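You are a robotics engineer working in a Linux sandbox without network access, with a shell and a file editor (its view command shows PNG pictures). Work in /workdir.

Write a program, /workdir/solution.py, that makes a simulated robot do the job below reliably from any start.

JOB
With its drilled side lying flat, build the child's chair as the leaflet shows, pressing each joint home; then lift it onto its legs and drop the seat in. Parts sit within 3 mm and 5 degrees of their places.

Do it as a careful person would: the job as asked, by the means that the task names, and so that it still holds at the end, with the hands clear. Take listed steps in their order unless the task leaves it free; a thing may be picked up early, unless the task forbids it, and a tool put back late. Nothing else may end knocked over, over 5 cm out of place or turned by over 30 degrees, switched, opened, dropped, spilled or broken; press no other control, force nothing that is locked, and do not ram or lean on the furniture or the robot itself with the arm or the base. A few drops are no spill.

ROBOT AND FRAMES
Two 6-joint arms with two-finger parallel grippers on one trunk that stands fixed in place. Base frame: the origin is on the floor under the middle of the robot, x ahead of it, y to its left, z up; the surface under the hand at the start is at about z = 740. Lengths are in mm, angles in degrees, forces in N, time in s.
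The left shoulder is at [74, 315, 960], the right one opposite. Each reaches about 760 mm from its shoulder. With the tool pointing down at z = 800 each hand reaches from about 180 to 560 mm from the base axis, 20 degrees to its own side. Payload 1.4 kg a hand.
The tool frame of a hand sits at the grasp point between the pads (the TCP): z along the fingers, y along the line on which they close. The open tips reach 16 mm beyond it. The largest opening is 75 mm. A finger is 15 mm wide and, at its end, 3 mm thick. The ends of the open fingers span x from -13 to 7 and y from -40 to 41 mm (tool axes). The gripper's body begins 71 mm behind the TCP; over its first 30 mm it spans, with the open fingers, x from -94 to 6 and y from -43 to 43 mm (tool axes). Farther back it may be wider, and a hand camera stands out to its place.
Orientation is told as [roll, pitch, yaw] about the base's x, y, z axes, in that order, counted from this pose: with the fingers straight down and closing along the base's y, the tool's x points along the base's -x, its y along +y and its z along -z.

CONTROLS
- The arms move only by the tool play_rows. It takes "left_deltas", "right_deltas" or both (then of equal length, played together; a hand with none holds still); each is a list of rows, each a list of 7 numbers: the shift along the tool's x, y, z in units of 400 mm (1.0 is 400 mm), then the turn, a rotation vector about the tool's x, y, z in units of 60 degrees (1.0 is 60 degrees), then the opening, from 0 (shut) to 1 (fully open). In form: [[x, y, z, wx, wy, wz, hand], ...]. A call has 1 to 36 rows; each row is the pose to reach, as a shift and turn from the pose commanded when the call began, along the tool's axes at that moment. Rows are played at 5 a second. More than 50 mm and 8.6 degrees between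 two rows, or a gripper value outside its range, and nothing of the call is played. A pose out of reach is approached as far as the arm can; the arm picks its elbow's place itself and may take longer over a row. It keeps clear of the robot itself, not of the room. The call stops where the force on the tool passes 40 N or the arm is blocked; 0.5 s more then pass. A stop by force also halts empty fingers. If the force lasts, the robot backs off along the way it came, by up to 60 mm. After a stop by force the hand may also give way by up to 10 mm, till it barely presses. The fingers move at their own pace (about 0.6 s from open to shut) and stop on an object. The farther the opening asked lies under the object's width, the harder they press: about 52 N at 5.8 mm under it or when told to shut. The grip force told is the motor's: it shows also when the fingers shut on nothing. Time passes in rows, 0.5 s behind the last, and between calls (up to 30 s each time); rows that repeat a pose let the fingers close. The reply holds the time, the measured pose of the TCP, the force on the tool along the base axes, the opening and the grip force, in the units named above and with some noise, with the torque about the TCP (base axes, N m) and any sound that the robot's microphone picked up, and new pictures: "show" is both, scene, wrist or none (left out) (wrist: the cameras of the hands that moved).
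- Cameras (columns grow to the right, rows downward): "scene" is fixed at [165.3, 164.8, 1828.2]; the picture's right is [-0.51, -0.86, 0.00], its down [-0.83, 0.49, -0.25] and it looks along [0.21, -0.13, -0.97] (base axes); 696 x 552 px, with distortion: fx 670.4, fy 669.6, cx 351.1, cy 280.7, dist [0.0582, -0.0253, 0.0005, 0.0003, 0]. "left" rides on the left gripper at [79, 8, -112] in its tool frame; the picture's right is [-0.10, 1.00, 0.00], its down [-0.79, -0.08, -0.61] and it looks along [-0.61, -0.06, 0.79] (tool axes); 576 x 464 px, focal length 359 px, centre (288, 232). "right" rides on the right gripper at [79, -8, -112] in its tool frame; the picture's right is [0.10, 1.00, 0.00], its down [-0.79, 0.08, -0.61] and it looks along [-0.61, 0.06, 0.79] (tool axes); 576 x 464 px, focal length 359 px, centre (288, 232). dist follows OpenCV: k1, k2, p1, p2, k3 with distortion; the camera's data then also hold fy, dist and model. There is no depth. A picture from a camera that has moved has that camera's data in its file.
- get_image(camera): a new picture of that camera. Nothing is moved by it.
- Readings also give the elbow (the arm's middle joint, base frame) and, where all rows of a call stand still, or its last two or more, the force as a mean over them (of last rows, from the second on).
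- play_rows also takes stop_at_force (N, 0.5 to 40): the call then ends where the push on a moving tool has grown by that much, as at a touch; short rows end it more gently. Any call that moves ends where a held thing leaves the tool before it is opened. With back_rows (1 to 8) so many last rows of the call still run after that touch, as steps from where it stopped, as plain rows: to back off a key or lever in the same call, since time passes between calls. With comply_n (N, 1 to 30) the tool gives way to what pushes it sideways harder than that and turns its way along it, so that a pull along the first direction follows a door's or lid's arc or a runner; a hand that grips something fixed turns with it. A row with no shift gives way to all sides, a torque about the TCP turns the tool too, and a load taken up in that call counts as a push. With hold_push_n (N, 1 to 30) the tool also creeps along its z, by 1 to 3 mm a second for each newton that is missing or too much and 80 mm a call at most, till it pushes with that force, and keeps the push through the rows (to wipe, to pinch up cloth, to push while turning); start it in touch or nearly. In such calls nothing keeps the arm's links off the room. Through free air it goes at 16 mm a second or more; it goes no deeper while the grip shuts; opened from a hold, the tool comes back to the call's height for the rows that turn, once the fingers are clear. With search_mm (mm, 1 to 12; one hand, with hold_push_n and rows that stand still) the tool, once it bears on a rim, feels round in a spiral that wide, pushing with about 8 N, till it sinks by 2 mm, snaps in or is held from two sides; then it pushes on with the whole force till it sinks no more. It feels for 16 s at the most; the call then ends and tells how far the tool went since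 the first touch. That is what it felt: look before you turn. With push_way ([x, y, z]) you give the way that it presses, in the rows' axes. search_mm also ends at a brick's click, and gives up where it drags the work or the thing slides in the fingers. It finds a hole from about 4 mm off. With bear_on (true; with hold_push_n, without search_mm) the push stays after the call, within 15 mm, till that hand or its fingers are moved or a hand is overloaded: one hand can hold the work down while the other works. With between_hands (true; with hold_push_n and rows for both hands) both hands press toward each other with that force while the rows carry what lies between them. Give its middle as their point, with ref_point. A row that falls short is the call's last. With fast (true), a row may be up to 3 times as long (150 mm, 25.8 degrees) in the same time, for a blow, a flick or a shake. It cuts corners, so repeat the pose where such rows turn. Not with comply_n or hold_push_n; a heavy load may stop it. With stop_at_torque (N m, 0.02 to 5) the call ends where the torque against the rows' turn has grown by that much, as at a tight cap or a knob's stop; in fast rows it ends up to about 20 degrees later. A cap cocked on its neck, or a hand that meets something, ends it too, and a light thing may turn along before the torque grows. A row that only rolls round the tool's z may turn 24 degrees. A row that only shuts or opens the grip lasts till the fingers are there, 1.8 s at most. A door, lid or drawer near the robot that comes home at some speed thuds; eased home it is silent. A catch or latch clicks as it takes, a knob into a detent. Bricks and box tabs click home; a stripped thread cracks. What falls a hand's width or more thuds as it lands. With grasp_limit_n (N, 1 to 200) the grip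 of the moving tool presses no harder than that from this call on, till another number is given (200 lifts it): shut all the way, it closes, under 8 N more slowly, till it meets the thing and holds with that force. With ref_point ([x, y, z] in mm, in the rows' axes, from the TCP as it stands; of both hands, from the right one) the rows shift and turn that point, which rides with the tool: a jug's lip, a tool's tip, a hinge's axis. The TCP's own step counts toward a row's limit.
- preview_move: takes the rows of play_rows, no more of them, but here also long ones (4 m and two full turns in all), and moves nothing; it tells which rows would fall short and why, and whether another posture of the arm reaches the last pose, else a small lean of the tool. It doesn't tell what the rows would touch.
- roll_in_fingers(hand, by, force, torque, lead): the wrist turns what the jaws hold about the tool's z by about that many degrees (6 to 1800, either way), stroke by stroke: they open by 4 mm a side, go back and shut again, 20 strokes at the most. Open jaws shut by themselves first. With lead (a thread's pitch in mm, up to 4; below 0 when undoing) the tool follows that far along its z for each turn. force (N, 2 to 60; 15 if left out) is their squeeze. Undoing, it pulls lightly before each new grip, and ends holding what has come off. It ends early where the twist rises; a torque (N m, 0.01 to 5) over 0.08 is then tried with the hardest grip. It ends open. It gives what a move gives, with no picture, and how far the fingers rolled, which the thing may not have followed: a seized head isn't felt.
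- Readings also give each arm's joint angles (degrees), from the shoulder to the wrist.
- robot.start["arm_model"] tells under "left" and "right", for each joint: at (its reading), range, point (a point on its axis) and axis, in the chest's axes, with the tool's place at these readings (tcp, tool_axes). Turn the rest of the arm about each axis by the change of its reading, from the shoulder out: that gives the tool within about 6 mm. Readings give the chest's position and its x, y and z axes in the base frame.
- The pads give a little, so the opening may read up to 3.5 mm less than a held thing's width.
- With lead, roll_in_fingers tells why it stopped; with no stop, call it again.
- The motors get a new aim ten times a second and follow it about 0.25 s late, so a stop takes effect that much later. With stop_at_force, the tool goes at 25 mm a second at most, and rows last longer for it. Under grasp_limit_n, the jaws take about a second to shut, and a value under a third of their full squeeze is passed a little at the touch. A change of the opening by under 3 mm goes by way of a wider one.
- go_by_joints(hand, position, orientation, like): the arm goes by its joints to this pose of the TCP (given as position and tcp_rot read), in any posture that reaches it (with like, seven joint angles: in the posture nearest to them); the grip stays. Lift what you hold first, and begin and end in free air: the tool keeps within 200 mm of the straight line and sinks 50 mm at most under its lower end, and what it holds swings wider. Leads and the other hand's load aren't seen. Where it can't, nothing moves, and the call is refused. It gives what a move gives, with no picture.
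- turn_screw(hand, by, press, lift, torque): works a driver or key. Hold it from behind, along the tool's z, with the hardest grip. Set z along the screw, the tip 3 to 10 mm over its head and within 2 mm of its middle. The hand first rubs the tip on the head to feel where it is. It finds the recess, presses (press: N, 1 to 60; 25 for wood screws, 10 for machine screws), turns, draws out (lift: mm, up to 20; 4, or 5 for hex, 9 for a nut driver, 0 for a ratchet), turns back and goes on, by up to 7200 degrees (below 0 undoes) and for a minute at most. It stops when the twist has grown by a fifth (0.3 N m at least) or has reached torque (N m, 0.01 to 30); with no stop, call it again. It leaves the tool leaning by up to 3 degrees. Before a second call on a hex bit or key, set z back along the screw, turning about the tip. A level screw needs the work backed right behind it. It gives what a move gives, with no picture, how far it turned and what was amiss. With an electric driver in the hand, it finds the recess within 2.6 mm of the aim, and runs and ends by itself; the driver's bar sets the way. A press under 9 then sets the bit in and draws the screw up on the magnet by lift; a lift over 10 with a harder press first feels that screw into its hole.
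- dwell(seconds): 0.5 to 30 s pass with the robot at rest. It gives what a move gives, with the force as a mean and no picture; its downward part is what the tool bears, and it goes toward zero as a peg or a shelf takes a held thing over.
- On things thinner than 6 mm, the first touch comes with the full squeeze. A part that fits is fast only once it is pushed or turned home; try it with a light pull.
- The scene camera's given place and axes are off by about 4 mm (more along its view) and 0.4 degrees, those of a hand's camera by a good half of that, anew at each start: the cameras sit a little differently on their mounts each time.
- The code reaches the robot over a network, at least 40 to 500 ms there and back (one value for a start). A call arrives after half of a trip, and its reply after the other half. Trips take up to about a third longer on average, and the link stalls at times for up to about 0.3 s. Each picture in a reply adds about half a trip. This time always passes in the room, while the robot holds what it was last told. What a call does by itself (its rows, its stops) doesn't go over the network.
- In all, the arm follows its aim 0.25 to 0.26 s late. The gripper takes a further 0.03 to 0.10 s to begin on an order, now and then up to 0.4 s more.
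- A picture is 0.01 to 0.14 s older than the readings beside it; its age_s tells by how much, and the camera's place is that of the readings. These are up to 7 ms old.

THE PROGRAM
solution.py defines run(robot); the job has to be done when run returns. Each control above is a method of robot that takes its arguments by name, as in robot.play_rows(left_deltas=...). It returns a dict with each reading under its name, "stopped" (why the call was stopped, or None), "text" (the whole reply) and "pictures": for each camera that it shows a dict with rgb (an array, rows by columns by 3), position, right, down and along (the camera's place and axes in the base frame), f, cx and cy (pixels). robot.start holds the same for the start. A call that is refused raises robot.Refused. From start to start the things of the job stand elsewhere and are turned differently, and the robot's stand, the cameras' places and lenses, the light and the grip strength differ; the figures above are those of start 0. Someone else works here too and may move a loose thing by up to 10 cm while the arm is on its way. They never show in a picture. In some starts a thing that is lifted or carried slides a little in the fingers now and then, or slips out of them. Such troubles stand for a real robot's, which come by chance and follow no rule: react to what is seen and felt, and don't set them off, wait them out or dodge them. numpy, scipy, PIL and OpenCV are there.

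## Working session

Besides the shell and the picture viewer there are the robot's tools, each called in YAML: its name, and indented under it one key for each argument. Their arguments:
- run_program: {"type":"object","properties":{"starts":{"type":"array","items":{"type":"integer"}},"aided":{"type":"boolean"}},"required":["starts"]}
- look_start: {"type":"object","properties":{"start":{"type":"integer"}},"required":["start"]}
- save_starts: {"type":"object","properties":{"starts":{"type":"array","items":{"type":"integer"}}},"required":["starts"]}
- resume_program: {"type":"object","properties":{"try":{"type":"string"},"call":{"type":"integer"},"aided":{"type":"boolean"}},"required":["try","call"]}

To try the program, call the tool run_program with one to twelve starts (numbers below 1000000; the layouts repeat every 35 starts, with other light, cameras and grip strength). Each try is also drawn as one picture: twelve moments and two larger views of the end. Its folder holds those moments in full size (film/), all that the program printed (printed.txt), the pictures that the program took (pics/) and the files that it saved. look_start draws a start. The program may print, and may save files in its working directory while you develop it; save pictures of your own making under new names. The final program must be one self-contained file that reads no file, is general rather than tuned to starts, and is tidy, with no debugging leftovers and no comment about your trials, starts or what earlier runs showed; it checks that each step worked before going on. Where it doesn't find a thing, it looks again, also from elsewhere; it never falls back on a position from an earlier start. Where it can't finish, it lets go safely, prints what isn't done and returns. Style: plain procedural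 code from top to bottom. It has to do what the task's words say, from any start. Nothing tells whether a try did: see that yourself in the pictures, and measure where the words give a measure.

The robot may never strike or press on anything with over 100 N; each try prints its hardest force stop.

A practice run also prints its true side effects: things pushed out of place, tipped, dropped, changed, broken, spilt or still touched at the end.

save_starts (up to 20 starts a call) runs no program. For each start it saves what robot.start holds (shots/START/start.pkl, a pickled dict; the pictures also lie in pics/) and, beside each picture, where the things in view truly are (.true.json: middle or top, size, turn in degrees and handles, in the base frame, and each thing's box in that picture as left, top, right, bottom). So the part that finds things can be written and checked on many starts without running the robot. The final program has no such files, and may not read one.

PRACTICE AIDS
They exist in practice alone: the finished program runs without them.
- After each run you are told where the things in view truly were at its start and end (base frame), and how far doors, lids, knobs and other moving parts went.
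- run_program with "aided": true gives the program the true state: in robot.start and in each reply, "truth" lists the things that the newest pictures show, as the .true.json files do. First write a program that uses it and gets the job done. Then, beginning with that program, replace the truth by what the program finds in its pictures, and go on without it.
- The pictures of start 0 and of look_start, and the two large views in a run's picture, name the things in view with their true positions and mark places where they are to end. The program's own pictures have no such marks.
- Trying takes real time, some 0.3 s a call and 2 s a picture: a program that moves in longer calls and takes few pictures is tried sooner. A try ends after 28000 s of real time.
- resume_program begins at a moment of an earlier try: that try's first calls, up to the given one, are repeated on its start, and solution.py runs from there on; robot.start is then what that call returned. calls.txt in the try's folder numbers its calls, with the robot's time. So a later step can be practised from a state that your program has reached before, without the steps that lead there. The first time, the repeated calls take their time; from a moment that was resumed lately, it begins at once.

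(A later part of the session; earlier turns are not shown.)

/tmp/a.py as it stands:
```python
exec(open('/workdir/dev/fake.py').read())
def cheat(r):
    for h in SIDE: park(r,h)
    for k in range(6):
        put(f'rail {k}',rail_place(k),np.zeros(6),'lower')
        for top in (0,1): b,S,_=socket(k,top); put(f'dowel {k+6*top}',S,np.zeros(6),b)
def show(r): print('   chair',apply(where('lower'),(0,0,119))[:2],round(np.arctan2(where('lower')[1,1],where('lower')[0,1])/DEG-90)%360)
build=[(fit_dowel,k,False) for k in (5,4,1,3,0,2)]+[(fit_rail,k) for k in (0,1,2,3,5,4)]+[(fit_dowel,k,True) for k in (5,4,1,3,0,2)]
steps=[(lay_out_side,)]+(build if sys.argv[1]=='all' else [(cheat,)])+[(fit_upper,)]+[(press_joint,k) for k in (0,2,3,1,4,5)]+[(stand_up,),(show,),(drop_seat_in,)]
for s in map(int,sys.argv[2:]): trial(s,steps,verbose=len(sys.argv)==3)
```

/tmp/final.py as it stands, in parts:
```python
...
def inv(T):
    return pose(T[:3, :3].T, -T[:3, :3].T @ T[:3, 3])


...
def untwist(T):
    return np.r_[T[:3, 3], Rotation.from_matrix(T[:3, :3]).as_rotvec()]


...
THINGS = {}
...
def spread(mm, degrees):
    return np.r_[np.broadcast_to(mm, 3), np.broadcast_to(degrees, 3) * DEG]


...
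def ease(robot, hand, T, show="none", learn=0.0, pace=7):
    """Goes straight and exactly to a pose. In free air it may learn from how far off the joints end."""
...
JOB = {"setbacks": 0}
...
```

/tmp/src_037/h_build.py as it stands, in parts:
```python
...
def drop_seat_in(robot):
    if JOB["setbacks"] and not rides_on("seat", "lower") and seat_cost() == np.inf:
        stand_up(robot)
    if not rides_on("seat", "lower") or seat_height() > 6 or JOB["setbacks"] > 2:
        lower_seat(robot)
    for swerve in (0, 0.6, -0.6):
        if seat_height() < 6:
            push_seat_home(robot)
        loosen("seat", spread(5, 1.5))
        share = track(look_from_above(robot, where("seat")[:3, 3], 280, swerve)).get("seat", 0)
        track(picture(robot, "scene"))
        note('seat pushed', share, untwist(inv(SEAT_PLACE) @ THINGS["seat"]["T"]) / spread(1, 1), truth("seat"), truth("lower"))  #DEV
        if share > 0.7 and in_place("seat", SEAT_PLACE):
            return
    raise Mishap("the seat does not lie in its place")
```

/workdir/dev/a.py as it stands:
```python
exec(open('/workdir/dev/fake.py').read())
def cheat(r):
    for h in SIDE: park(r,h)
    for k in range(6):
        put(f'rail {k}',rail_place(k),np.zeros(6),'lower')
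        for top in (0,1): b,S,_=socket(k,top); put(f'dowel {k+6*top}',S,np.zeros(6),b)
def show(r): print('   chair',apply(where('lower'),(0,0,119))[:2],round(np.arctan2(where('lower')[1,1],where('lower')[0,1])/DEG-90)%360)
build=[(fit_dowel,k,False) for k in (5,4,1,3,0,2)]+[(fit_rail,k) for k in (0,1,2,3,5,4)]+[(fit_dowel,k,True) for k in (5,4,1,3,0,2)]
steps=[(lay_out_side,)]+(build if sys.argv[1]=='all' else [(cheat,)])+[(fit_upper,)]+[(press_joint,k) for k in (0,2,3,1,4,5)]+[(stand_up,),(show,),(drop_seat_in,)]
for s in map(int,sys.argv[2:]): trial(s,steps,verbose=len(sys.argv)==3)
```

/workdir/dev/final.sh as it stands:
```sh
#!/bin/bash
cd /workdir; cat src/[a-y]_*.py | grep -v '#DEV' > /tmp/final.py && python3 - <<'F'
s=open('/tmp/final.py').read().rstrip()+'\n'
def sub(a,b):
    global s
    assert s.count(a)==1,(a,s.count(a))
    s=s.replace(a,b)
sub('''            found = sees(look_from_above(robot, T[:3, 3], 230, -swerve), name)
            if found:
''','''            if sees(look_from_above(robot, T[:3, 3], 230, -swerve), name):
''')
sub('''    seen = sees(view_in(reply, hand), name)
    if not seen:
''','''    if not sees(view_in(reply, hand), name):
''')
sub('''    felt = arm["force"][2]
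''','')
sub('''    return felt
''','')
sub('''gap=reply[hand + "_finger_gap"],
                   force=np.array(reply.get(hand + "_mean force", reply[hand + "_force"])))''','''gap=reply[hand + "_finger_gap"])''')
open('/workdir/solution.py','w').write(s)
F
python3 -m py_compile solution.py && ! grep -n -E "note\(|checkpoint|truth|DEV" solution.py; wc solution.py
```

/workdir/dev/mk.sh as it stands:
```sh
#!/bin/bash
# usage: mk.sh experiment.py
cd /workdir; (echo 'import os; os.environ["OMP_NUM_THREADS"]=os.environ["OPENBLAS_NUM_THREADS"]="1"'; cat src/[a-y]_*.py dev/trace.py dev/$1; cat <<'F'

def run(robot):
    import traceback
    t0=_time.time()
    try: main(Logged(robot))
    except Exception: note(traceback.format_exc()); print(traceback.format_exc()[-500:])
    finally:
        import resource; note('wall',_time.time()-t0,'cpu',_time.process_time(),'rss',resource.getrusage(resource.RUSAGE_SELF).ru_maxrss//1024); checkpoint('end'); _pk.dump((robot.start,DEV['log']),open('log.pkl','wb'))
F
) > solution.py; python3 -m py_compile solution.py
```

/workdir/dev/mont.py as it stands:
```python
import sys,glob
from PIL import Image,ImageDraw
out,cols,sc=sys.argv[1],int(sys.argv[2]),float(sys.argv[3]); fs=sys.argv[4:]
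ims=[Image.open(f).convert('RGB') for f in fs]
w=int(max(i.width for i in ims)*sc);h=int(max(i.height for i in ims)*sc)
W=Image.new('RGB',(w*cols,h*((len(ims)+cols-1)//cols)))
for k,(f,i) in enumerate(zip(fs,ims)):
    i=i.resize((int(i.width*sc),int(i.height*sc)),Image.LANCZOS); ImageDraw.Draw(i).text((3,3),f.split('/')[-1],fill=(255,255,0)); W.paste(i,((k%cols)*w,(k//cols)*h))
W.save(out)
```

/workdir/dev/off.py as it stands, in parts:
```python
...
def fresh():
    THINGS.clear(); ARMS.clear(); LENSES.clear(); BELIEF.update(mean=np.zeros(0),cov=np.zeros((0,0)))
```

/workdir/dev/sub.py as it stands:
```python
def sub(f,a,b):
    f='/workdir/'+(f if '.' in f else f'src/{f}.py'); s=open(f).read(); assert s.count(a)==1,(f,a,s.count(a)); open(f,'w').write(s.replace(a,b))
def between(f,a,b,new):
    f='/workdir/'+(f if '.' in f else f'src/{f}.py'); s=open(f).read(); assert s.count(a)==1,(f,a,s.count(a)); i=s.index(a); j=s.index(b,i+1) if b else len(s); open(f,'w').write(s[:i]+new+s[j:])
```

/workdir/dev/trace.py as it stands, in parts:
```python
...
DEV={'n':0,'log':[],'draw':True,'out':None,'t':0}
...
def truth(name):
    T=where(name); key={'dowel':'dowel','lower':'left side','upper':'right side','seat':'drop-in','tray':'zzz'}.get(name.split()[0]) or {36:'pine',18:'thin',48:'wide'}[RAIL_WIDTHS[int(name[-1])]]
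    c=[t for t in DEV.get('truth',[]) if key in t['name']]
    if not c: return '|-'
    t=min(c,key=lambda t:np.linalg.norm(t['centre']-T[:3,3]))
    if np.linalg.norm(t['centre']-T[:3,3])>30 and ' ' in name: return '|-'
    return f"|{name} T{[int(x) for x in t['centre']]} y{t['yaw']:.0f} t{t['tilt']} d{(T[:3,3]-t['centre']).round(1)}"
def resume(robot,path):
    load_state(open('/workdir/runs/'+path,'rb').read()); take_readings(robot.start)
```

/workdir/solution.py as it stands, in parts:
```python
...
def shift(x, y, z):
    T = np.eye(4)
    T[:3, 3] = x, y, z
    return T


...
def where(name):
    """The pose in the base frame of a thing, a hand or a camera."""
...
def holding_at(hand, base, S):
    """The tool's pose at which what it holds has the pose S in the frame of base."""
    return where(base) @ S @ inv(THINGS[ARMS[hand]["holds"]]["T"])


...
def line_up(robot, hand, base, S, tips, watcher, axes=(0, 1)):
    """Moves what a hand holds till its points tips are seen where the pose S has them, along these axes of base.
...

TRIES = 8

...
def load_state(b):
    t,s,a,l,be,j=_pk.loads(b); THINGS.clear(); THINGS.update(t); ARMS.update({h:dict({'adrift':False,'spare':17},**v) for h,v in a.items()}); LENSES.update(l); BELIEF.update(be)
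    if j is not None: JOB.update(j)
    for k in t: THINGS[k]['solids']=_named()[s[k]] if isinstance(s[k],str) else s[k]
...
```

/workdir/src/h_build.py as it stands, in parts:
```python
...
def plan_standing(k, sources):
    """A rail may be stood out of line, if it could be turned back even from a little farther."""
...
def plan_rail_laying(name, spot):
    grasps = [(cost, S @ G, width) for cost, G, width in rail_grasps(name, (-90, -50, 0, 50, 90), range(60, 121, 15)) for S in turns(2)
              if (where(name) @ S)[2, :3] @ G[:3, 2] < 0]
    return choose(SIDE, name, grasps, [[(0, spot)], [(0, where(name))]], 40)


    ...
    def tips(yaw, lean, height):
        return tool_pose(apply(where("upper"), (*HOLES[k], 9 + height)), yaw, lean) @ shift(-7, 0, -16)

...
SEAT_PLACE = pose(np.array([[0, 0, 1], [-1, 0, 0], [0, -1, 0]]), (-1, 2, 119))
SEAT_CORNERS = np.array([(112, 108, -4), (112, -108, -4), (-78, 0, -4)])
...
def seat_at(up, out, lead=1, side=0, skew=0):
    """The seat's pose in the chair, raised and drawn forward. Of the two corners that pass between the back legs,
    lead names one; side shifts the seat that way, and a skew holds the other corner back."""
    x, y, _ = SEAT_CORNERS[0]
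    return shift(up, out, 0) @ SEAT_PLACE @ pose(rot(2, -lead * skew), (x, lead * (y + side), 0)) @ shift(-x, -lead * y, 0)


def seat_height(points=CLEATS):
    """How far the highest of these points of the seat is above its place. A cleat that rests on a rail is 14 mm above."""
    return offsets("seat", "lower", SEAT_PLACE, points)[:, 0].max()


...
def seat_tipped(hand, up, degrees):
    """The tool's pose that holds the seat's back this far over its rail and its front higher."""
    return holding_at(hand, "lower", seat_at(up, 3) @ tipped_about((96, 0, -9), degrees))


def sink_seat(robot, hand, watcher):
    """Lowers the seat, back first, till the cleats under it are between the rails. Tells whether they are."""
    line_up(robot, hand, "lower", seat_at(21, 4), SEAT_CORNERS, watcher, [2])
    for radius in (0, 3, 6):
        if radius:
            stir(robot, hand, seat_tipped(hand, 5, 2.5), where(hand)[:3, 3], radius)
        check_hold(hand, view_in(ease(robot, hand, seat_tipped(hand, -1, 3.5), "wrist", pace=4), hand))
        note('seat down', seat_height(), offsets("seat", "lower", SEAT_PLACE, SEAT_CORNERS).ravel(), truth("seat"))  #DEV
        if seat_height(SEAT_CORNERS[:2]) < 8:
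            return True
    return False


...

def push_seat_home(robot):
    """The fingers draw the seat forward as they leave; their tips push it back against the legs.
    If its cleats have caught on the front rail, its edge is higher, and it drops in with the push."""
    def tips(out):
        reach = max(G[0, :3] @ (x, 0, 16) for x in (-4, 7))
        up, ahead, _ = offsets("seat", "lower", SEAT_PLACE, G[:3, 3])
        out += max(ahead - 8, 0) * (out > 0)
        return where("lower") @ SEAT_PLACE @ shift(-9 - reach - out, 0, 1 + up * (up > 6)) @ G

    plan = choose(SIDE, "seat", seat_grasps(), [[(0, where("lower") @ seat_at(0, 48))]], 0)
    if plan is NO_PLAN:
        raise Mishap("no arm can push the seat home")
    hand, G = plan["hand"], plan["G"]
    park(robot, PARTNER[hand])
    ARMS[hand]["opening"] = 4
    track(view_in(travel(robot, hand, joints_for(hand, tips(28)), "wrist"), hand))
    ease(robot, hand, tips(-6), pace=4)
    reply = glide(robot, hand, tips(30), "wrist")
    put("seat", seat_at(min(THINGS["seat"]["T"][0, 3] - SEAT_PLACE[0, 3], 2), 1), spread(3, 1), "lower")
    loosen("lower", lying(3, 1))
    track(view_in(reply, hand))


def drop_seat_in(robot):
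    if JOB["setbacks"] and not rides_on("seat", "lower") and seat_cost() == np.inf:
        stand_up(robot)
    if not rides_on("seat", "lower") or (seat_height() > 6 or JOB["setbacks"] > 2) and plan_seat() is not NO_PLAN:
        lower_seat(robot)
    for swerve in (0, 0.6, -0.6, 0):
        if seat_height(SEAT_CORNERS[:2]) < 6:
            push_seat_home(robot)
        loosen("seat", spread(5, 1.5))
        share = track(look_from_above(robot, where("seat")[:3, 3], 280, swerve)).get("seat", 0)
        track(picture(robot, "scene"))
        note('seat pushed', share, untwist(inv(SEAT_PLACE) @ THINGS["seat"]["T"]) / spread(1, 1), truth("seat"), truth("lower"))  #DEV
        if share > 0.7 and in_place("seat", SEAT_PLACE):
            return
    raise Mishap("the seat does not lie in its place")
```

```bash
cd /workdir; cut -c1-200 runs/039_start3510/notes.txt | grep -v " view " | head -24; cut -c1-300 /tmp/all.out | tail -8; pgrep -fa a.py; for b in 025 026 027 028 029 030 032 033 034 035 036 037; do echo -n "$b: "; grep -h " wall " runs/${b}_*/notes.txt 2>/dev/null | awk '{printf "%s%s=%d ",$1,$2,$4}'; echo; done; ls -l --time-style=full-iso runs/038_start401*/printed.txt | awk '{print $7,$9}'; P=runs/039_start3510/pics; python3 dev/mont.py v/m1.png 3 1 $(ls $P/*right.png | tail -3) $(ls $P/*left.png | tail -3)
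```

```text
[1978s c4] ease right [-7.53  5.79 -0.8 ] [ 0.71  0.33 -0.01 -0.73 -0.76 -0.18] bias [ 0.05 -0.1   0.05 -0.1  -0.01 -0.08] F [ 0.2  5.5 -3.8]
[1999s c9] seat pushed 0.99 [-3.57  0.7   6.76  0.02  3.68  0.41] |seat T[442, 198, 935] y-96 t4 d[11.8  0.5 11.3] |lower T[461, 315, 940] y-6 t90 d[11.5  0.5  0.3]
[2020s c13] ease right [-7.33  4.08 -2.59] [ 0.67  0.08  0.26  0.11 -0.53  0.21] bias [ 0.05 -0.1   0.05 -0.1  -0.01 -0.08] F [-2.4 -0.6 -0.9]
[2037s c17] seat pushed 1.0 [-2.59 -0.12  6.88  0.21  3.81  0.81] |seat T[443, 198, 935] y-95 t4 d[12.1 -0.2 11.5] |lower T[461, 315, 940] y-6 t90 d[12.2  0.6  0.4]
[2056s c21] ease right [-6.58  4.81 -0.52] [ 0.61 -0.01  0.02  0.02 -0.59 -0.26] bias [ 0.05 -0.1   0.05 -0.1  -0.01 -0.08] F [-1.6 -0.5  1.1]
[2075s c25] seat pushed 0.98 [-2.15 -0.01  6.65 -0.02  3.57  1.22] |seat T[444, 197, 935] y-95 t4 d[12.1  0.8 11.2] |lower T[462, 315, 940] y-6 t90 d[11.8  0.6  0.3]
[2096s c29] ease right [-6.5   4.72 -2.02] [ 0.7   0.03 -0.16  0.73 -0.2   0.03] bias [ 0.05 -0.1   0.05 -0.1  -0.01 -0.08] F [-1.4  1.4  0. ]
[2113s c33] seat pushed 1.0 [-1.85  0.07  6.04  0.25  3.64  1.1 ] |seat T[445, 198, 935] y-95 t4 d[11.8 -0.1 10.6] |lower T[463, 315, 940] y-6 t90 d[11.3  0.6  0.4]
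[2113s c33] Traceback (most recent call last):
  File "solution.py", line 2652, in run
    try: main(Logged(robot))
         ~~~~^^^^^^^^^^^^^^^
  File "solution.py", line 2647, in main
    drop_seat_in(robot); stand_back(robot); print('done')
    ~~~~~~~~~~~~^^^^^^^
  File "solution.py", line 2484, in drop_seat_in
    raise Mishap("the seat does not lie in its place")
<run_path>.Mishap: the seat does not lie in its place

[2113s c33] wall 176.22 cpu 21.17 rss 151
[2113s c33] CHECKPOINT end
   plan joint right 0.18633231299858238 25.0
   plan joint right 0.1836981794043488 14.999999999999998
   plan joint right 0.18633231299858238 25.0
   plan joint right 0.28362490066776613 25.0
   plan joint right 0.5353981633974483 45.0
    x right 0.6623502768404044 [-0.  0. -1.] [-28. -34. 238.] [ 25.  61.  72. -48. -68.  92.] [ 17.  13.  80.  80. -14. 104.]
   plan lower right 0.6623502768404044 17 [-0.  0. -1.] [-28. -34. 238.] [ 25.  66.  71. -52. -68.  92.] [ 17.  13.  89.  71. -14. 104.]
   plan seat right 0.9540996703564082 17 [ 1.  0. -0.] [-103.  -35.   -4.] [-36.  38. 123. -24. -47.  64.] [ 69.  37.  94. -15.  54. 125.] [ 73.  36.  95. -12.  57. 128.]
025: 
026: [1896sc513]=2764 [2060sc560]=3118 [2116sc516]=3193 [1862sc515]=2886 [1848sc534]=2866 [1816sc540]=2788 [1744sc527]=2961 [1777sc506]=2682 [2236sc611]=3349 [1831sc523]=2848 
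027: [2092sc554]=3695 [1742sc526]=3238 [1990sc565]=3551 [1750sc482]=3375 [1914sc551]=3667 [1838sc508]=3183 [1820sc525]=3532 [1634sc476]=3149 [1895sc506]=3611 [2211sc619]=4328 
028: [1784sc496]=2684 [1834sc545]=2740 [1686sc520]=2611 [1610sc510]=2632 [1925sc566]=3020 [1248sc332]=1752 [1014sc306]=1553 [1598sc481]=2477 [1753sc482]=2570 [1877sc545]=2755 
029: [1877sc523]=3002 [1898sc556]=3011 [1834sc520]=2971 [1690sc528]=2596 [1756sc501]=2783 [1936sc525]=2863 [1731sc539]=2739 [1838sc503]=2801 [1837sc528]=2897 [1922sc549]=3003 
030: [1745sc541]=2202 [2087sc543]=2488 [1921sc517]=2256 [1862sc525]=2154 [1827sc522]=2202 [1638sc508]=2009 [2045sc572]=2354 [1925sc565]=2270 [1699sc521]=1979 [1989sc582]=2393 
032: [1491sc480]=2264 [1912sc576]=2925 [269sc40]=520 [1730sc501]=2643 [1054sc301]=1401 [1797sc529]=2616 [1659sc485]=2499 [1635sc502]=2530 [1702sc540]=2459 [1764sc506]=2555 
033: 
034: 
035: [41sc8]=46 [40sc8]=52 [46sc8]=46 [41sc8]=50 [39sc8]=43 
036: [1657sc532]=2120 [1576sc476]=1866 [1884sc526]=2245 [1907sc568]=2271 [1695sc520]=2168 [1540sc483]=1945 [1648sc528]=2072 [1700sc527]=2111 [1719sc500]=2115 [1830sc541]=2131 
037: [2098sc585]=3047 [1623sc509]=2522 [2099sc601]=3092 [1661sc511]=2485 [1774sc538]=2591 [1759sc529]=2688 [1926sc560]=2917 [1479sc463]=2202 [1644sc507]=2485 [1548sc475]=2414 
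10:57:25.202447015 runs/038_start4010/printed.txt
10:55:11.710453010 runs/038_start4011/printed.txt
10:50:45.870464948 runs/038_start4012/printed.txt
10:52:01.418461555 runs/038_start4013/printed.txt
10:57:31.794446719 runs/038_start4014/printed.txt
10:54:35.302454645 runs/038_start4015/printed.txt
11:00:17.614439272 runs/038_start4016/printed.txt
10:54:20.654455302 runs/038_start4017/printed.txt
10:39:27.814495399 runs/038_start4018/printed.txt
11:09:02.286415709 runs/038_start4019/printed.txt
```

View /workdir/v/m1.png

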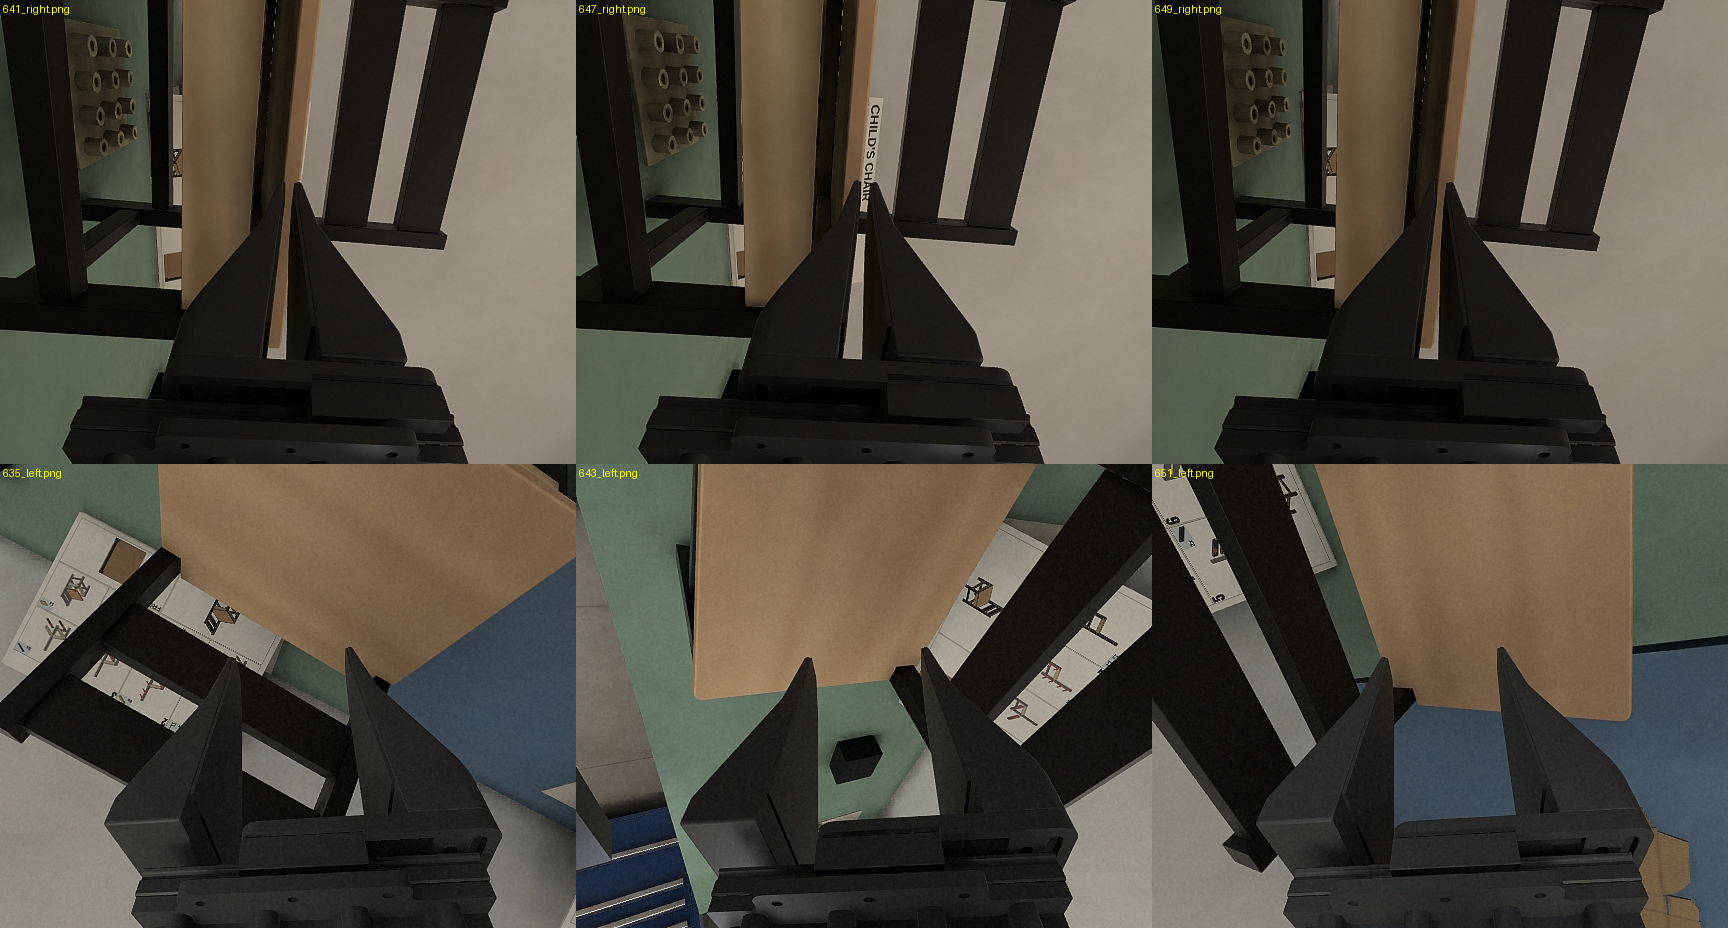

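```bash
cd /workdir; grep -c Traceback /tmp/all.out; grep -i "stands\|not done\|setback" /tmp/all.out | cut -c1-150 | head; python3 - <<'EOF'
exec(open('/workdir/dev/sub.py').read())
sub('h_build','''    ease(robot, hand, tips(-6), pace=4)
''','''    ease(robot, hand, tips(-16 if seat_height() > 8 else -6), pace=4)
''')
EOF
cat > dev/e15.py <<'EOF'
def main(robot):
    resume(robot,'037_start3510/state0555.pkl'); JOB['setbacks']=0; DEV['draw']=False
    push_seat_home(robot); print(truth('seat'),truth('lower'),untwist(inv(SEAT_PLACE) @ THINGS["seat"]["T"]) / spread(1, 1))
EOF
dev/mk.sh e15.py
```

```text
0
```

resume_program:
  try: "037_start3510"
  call: 555
  aided: true

```text
start 3510: the program ran to its end; ended at 1980 s after 5 calls; force stops 0; side effects: none; picture: runs/040_start3510/film.png
truly, at the start (base frame, mm): left side frame middle [475.0, -116.0, 749.0], turned -89.0 degrees; chair dowel middle [549.0, 228.0, 765.0], turned -90.0 degrees; chair dowel middle [549.0, 196.0, 765.0], turned -90.0 degrees; chair dowel middle [549.0, 164.0, 765.0], turned -90.0 degrees; chair dowel middle [549.0, 132.0, 765.0], turned -90.0 degrees; chair dowel middle [594.0, 228.0, 765.0], turned -90.0 degrees; chair dowel middle [594.0, 196.0, 765.0], turned -90.0 degrees; chair dowel middle [594.0, 164.0, 765.0], turned -90.0 degrees; chair dowel middle [594.0, 132.0, 765.0], turned -90.0 degrees; chair dowel middle [639.0, 228.0, 765.0], turned -90.0 degrees; chair dowel middle [639.0, 196.0, 765.0], turned -90.0 degrees; chair dowel middle [639.0, 164.0, 765.0], turned -90.0 degrees; chair dowel middle [639.0, 132.0, 765.0], turned -90.0 degrees; drop-in seat middle [675.0, -430.0, 797.0], turned -90.0 degrees; pine seat rail middle [400.0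, -281.0, 758.0], turned -100.0 degrees; pine seat rail middle [419.0, -349.0, 758.0], turned -92.0 degrees
truly, at the end (base frame, mm): left side frame middle [470.0, 316.0, 940.0], turned -6.0 degrees; drop-in seat middle [452.0, 198.0, 935.0], turned -95.0 degrees; pine seat rail middle [361.0, 208.0, 912.0], turned 174.0 degrees; pine seat rail middle [552.0, 187.0, 912.0], turned 174.0 degrees; thin stretcher middle [552.0, 187.0, 825.0], turned 174.0 degrees; thin stretcher middle [361.0, 208.0, 825.0], turned 174.0 degrees; wide back rail middle [552.0, 187.0, 1025.0], turned 174.0 degrees; wide back rail middle [552.0, 187.0, 1108.0], turned 174.0 degrees; right side frame middle [444.0, 79.0, 940.0], turned -6.0 degrees
|seat T[452, 198, 935] y-95 t4 d[11.1  0.5 14. ] |lower T[470, 316, 940] y-6 t90 d[10.7  0.3  0.3] [-2.07 -0.    9.49 -0.12  2.26 -0.03]
```

```bash
cd /workdir; python3 - <<'EOF'
exec(open('/workdir/dev/sub.py').read())
import re
old=open('/tmp/src_037/h_build.py').read(); new=open('src/h_build.py').read()
f=lambda s:s[s.index('def push_seat_home'):s.index('def drop_seat_in')]
open('src/h_build.py','w').write(new.replace(f(new),f(old)))
sub('h_build','''    for swerve in (0, 0.6, -0.6, 0):
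        if seat_height(SEAT_CORNERS[:2]) < 6:
''','''    for swerve in (0, 0.6, -0.6):
        if seat_height() < 6:
''')
sub('h_build','''Tells whether they are."""
    line_up(robot, hand, "lower", seat_at(21, 4), SEAT_CORNERS, watcher, [2])
''','''Tells whether they are.
    After a setback it first goes down level along the back legs, which keeps the cleats off the front rail."""
    line_up(robot, hand, "lower", seat_at(21, 4), SEAT_CORNERS, watcher, [2])
    if JOB["setbacks"]:
        for up in (19, 10):
            ease(robot, hand, holding_at(hand, "lower", seat_at(up, 0)), pace=4)
''')
sub('h_build','''seat_at(up, 3) @ tipped_about''','''seat_at(up, 1 if JOB["setbacks"] else 3) @ tipped_about''')
sub('i_run','TRIES = 8','TRIES = 7')
EOF
dev/final.sh; cat > /tmp/s4.py <<'EOF'
exec(open('/workdir/dev/off.py').read()); os.chdir('/tmp'); DEV['draw']=False
load_state(open('/workdir/runs/037_start3510/state0261.pkl','rb').read())
for s in (0,2):
    JOB['setbacks']=s; p=plan_standing(4,[(0,where('rail 4'))]); print(s,p['cost'],p.get('G',np.eye(4))[:3,2:].T.round(2).tolist(), plan_rail_laying('rail 4',shift(-60,0,0)@where('rail 4'))['cost'])
fresh(); load_state(open('/workdir/runs/037_start3510/state0537.pkl','rb').read()); JOB['setbacks']=1
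print(seat_height(),seat_height(SEAT_CORNERS[:2]),seat_tipped('right',0,3)[:3,3],holding_at('right','lower',seat_at(10,0))[:3,3])
EOF
timeout 25 python3 /tmp/s4.py; diff /tmp/final_038.py solution.py
```

```text
  2537  15796 119160 solution.py
0 3.4485230785241088 [[0.71, 0.0, -0.71], [0.0, 0.0, 60.0]] 0.4118870333888468
2 3.7535325495339547 [[0.71, 0.0, -0.71], [0.0, 0.0, 60.0]] 0.5887914534793255
13.82142187594545 3.0114822214317645 [349.76 171.66 945.54] [350.24 171.61 945.17]
436c436,437
<         green = few[(few[:, 2] - few[:, 1] > 0.22) & (few[:, 2] > -0.02)]
---
>         greenness = (few[:, 2] - few[:, 1]) * (few[:, 2] > -0.02)
>         green = few[greenness > min(0.22, np.percentile(greenness, 88))]
1725,1726c1726,1728
<         watcher = view["camera"]
<         shares.update(check_hold(hand, view))
---
>         watcher, seen = view["camera"], check_hold(hand, view)
>         if watcher != "scene" or shares.get(base, 0) < 0.7:
>             shares.update(seen)
1955a1958,1962
>     def risk(G):
>         """A camera that comes close to the rail sees it badly and may push it away."""
>         gap = gap_between(placed([(G, LINKS[6][2:])]), placed([(np.eye(4), THINGS[name]["solids"])]), 25)
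>         return (gap < 10) + 1.5 * JOB["setbacks"] * (gap < 25)
> 
1958,1959c1965,1967
<     return [(abs(z) / 400, turns(4)[flat] @ tool_pose((min(0, half[flat] - 20), 0, z), 0, lean * DEG, roll), 2 * half[1 - flat])
<             for z in heights for lean in leans for roll in (0, np.pi)]
---
>     tools = [turns(4)[flat] @ tool_pose((min(0, half[flat] - 20), 0, z), 0, lean * DEG, roll)
>              for z in heights for lean in leans for roll in (0, np.pi)]
>     return [(abs(G[2, 3]) / 400 + risk(G), G, 2 * half[1 - flat]) for G in tools]
2169a2178
> CLEATS = np.vstack([s["corners"] for s in SEAT[2:]])
2296,2298c2305,2307
< def seat_height():
<     """How far the seat's highest cleat is above its place. One that rests on a rail is 14 mm above."""
<     return offsets("seat", "lower", SEAT_PLACE, np.vstack([s["corners"] for s in SEAT[2:]]))[:, 0].max()
---
> def seat_height(points=CLEATS):
>     """How far the highest of these points of the seat is above its place. A cleat that rests on a rail is 14 mm above."""
>     return offsets("seat", "lower", SEAT_PLACE, points)[:, 0].max()
2310a2320
>     ARMS[hand]["source"] = None, where("seat stand")
2312d2321
<         ARMS[hand]["source"] = None, where("seat stand")
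2332c2341
<     check_hold(hand, view_in(reply, hand))
---
>     seen |= check_hold(hand, view_in(reply, hand)).get("lower", 0) > 0.8
2338c2347
<     return holding_at(hand, "lower", seat_at(up, 3) @ tipped_about((96, 0, -9), degrees))
---
>     return holding_at(hand, "lower", seat_at(up, 1 if JOB["setbacks"] else 3) @ tipped_about((96, 0, -9), degrees))
2342c2351,2352
<     """Lowers the seat, back first, till the cleats under it are between the rails. Tells whether they are."""
---
>     """Lowers the seat, back first, till the cleats under it are between the rails. Tells whether they are.
>     After a setback it first goes down level along the back legs, which keeps the cleats off the front rail."""
2343a2354,2356
>     if JOB["setbacks"]:
>         for up in (19, 10):
>             ease(robot, hand, holding_at(hand, "lower", seat_at(up, 0)), pace=4)
2348c2361
<         if offsets("seat", "lower", SEAT_PLACE, SEAT_CORNERS[:2])[:, 0].max() < 8:
---
>         if seat_height(SEAT_CORNERS[:2]) < 8:
2410c2423
<     if not rides_on("seat", "lower") or seat_height() > 6 or JOB["setbacks"] > 2:
---
>     if not rides_on("seat", "lower") or (seat_height() > 6 or JOB["setbacks"] > 2) and plan_seat() is not NO_PLAN:
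2425c2438
< TRIES = 6
---
> TRIES = 7
```

run_program:
  starts: [4006,4009,4053]
  aided: false

```text
start 4006: the program ran to its end; ended at 1558 s after 496 calls; force stops 0; side effects: none; picture: runs/041_start4006/film.png
truly, at the start (base frame, mm): left side frame middle [492.0, 56.0, 749.0], turned -92.0 degrees; chair dowel middle [549.0, 428.0, 765.0], turned -90.0 degrees; chair dowel middle [549.0, 396.0, 765.0], turned -90.0 degrees; chair dowel middle [549.0, 364.0, 765.0], turned -90.0 degrees; chair dowel middle [549.0, 332.0, 765.0], turned -90.0 degrees; chair dowel middle [594.0, 428.0, 765.0], turned -90.0 degrees; chair dowel middle [594.0, 396.0, 765.0], turned -90.0 degrees; chair dowel middle [594.0, 364.0, 765.0], turned -90.0 degrees; chair dowel middle [594.0, 332.0, 765.0], turned -90.0 degrees; chair dowel middle [639.0, 428.0, 765.0], turned -90.0 degrees; chair dowel middle [639.0, 396.0, 765.0], turned -90.0 degrees; chair dowel middle [639.0, 364.0, 765.0], turned -90.0 degrees; chair dowel middle [639.0, 332.0, 765.0], turned -90.0 degrees; drop-in seat middle [675.0, -230.0, 797.0], turned -90.0 degrees; pine seat rail middle [416.0, -108.0, 758.0], turned -91.0 degrees; pine seat rail middle [414.0, -153.0, 758.0], turned -90.0 degrees
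truly, at the end (base frame, mm): left side frame middle [558.0, 510.0, 940.0], turned -8.0 degrees; drop-in seat middle [539.0, 393.0, 928.0], turned -97.0 degrees; thin stretcher middle [447.0, 405.0, 825.0], turned 172.0 degrees; wide back rail middle [638.0, 379.0, 1108.0], turned 172.0 degrees; wide back rail middle [638.0, 380.0, 1025.0], turned -8.0 degrees; right side frame middle [526.0, 274.0, 940.0], turned -8.0 degrees
Setback: too little of rail 2 is in sight.
The chair stands, with its seat in.

start 4009: the program ran to its end; ended at 1525 s after 470 calls; force stops 0; side effects: none; picture: runs/041_start4009/film.png
truly, at the start (base frame, mm): left side frame middle [480.0, 10.0, 749.0], turned -88.0 degrees; chair dowel middle [549.0, 378.0, 765.0], turned -90.0 degrees; chair dowel middle [549.0, 346.0, 765.0], turned -90.0 degrees; chair dowel middle [549.0, 314.0, 765.0], turned -90.0 degrees; chair dowel middle [549.0, 282.0, 765.0], turned -90.0 degrees; chair dowel middle [594.0, 378.0, 765.0], turned -90.0 degrees; chair dowel middle [594.0, 346.0, 765.0], turned -90.0 degrees; chair dowel middle [594.0, 314.0, 765.0], turned -90.0 degrees; chair dowel middle [594.0, 282.0, 765.0], turned -90.0 degrees; chair dowel middle [639.0, 378.0, 765.0], turned -90.0 degrees; chair dowel middle [639.0, 346.0, 765.0], turned -90.0 degrees; chair dowel middle [639.0, 314.0, 765.0], turned -90.0 degrees; chair dowel middle [639.0, 282.0, 765.0], turned -90.0 degrees; drop-in seat middle [675.0, -280.0, 797.0], turned -90.0 degrees; pine seat rail middle [414.0, -143.0, 758.0], turned -90.0 degrees; pine seat rail middle [431.0, -187.0, 758.0], turned -94.0 degrees
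truly, at the end (base frame, mm): left side frame middle [583.0, 459.0, 940.0], turned -12.0 degrees; drop-in seat middle [556.0, 344.0, 928.0], turned -101.0 degrees; pine seat rail middle [653.0, 323.0, 912.0], turned 168.0 degrees; pine seat rail middle [465.0, 362.0, 912.0], turned 168.0 degrees; thin stretcher middle [465.0, 362.0, 825.0], turned 168.0 degrees; wide back rail middle [653.0, 323.0, 1108.0], turned 168.0 degrees; wide back rail middle [653.0, 323.0, 1025.0], turned -12.0 degrees; right side frame middle [535.0, 226.0, 940.0], turned -12.0 degrees
The chair stands, with its seat in.

start 4053: the program ran to its end; ended at 1577 s after 489 calls; force stops 0; side effects: none; picture: runs/041_start4053/film.png
truly, at the start (base frame, mm): left side frame middle [499.0, 10.0, 749.0], turned -85.0 degrees; chair dowel middle [549.0, 378.0, 765.0], turned -90.0 degrees; chair dowel middle [549.0, 346.0, 765.0], turned -90.0 degrees; chair dowel middle [549.0, 314.0, 765.0], turned -90.0 degrees; chair dowel middle [549.0, 282.0, 765.0], turned -90.0 degrees; chair dowel middle [594.0, 378.0, 765.0], turned -90.0 degrees; chair dowel middle [594.0, 346.0, 765.0], turned -90.0 degrees; chair dowel middle [594.0, 314.0, 765.0], turned -90.0 degrees; chair dowel middle [594.0, 282.0, 765.0], turned -90.0 degrees; chair dowel middle [639.0, 378.0, 765.0], turned -90.0 degrees; chair dowel middle [639.0, 346.0, 765.0], turned -90.0 degrees; chair dowel middle [639.0, 314.0, 765.0], turned -90.0 degrees; chair dowel middle [639.0, 282.0, 765.0], turned -90.0 degrees; drop-in seat middle [675.0, -280.0, 797.0], turned -90.0 degrees; pine seat rail middle [427.0, -159.0, 758.0], turned -95.0 degrees; pine seat rail middle [414.0, -203.0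, 758.0], turned -90.0 degrees
truly, at the end (base frame, mm): left side frame middle [633.0, 441.0, 940.0], turned -17.0 degrees; drop-in seat middle [594.0, 328.0, 928.0], turned -107.0 degrees; thin stretcher middle [506.0, 356.0, 825.0], turned 163.0 degrees; wide back rail middle [689.0, 299.0, 1108.0], turned 163.0 degrees; wide back rail middle [689.0, 299.0, 1025.0], turned -17.0 degrees; right side frame middle [562.0, 214.0, 940.0], turned -17.0 degrees
The chair stands, with its seat in.
```

View /workdir/runs/041_start4053/film.png

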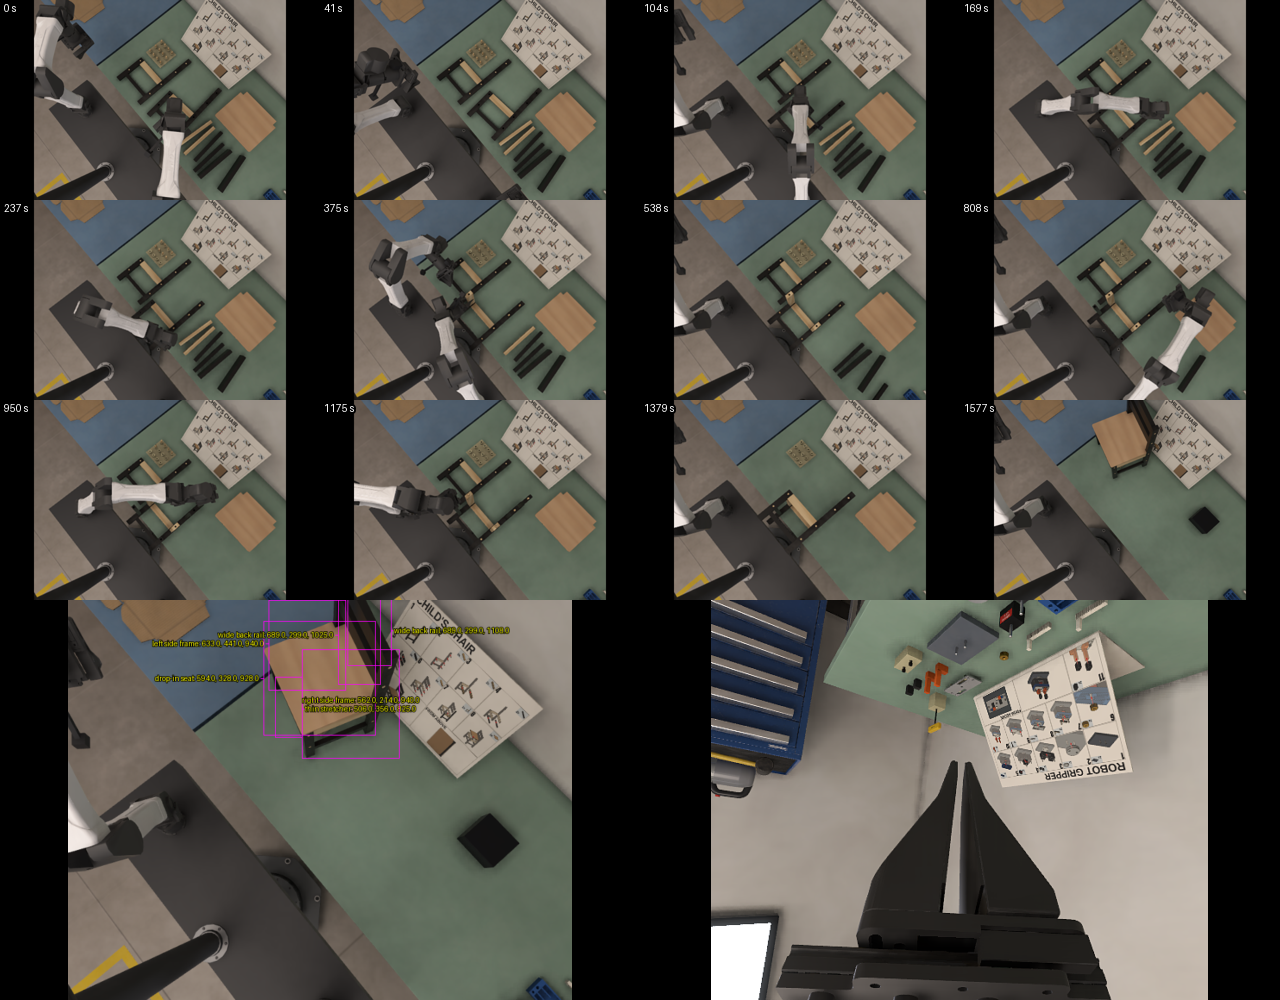

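```bash
cd /workdir; cmp solution.py runs/041_start4053/solution.py && echo "same file as tried"; python3 - <<'EOF'
import numpy as np
for n,l,r,s,y in ((4006,(558,510),(526,274),(539,393),-8),(4009,(583,459),(535,226),(556,344),-12),(4053,(633,441),(562,214),(594,328),-17)):
    l,r,s=map(np.array,(l,r,s)); a=np.radians(y); d=s-(l+r)/2
    print(n,'frames apart',round(np.linalg.norm(l-r),1),'seat forward/side of frames midpoint',round(-d@(np.cos(a),np.sin(a)),1),round(d@(-np.sin(a),np.cos(a)),1))
EOF
```

```text
same file as tried
4006 frames apart 238.2 seat forward/side of frames midpoint 3.1 0.6
4009 frames apart 237.9 seat forward/side of frames midpoint 3.2 0.8
4053 frames apart 237.8 seat forward/side of frames midpoint 3.5 -0.5
```

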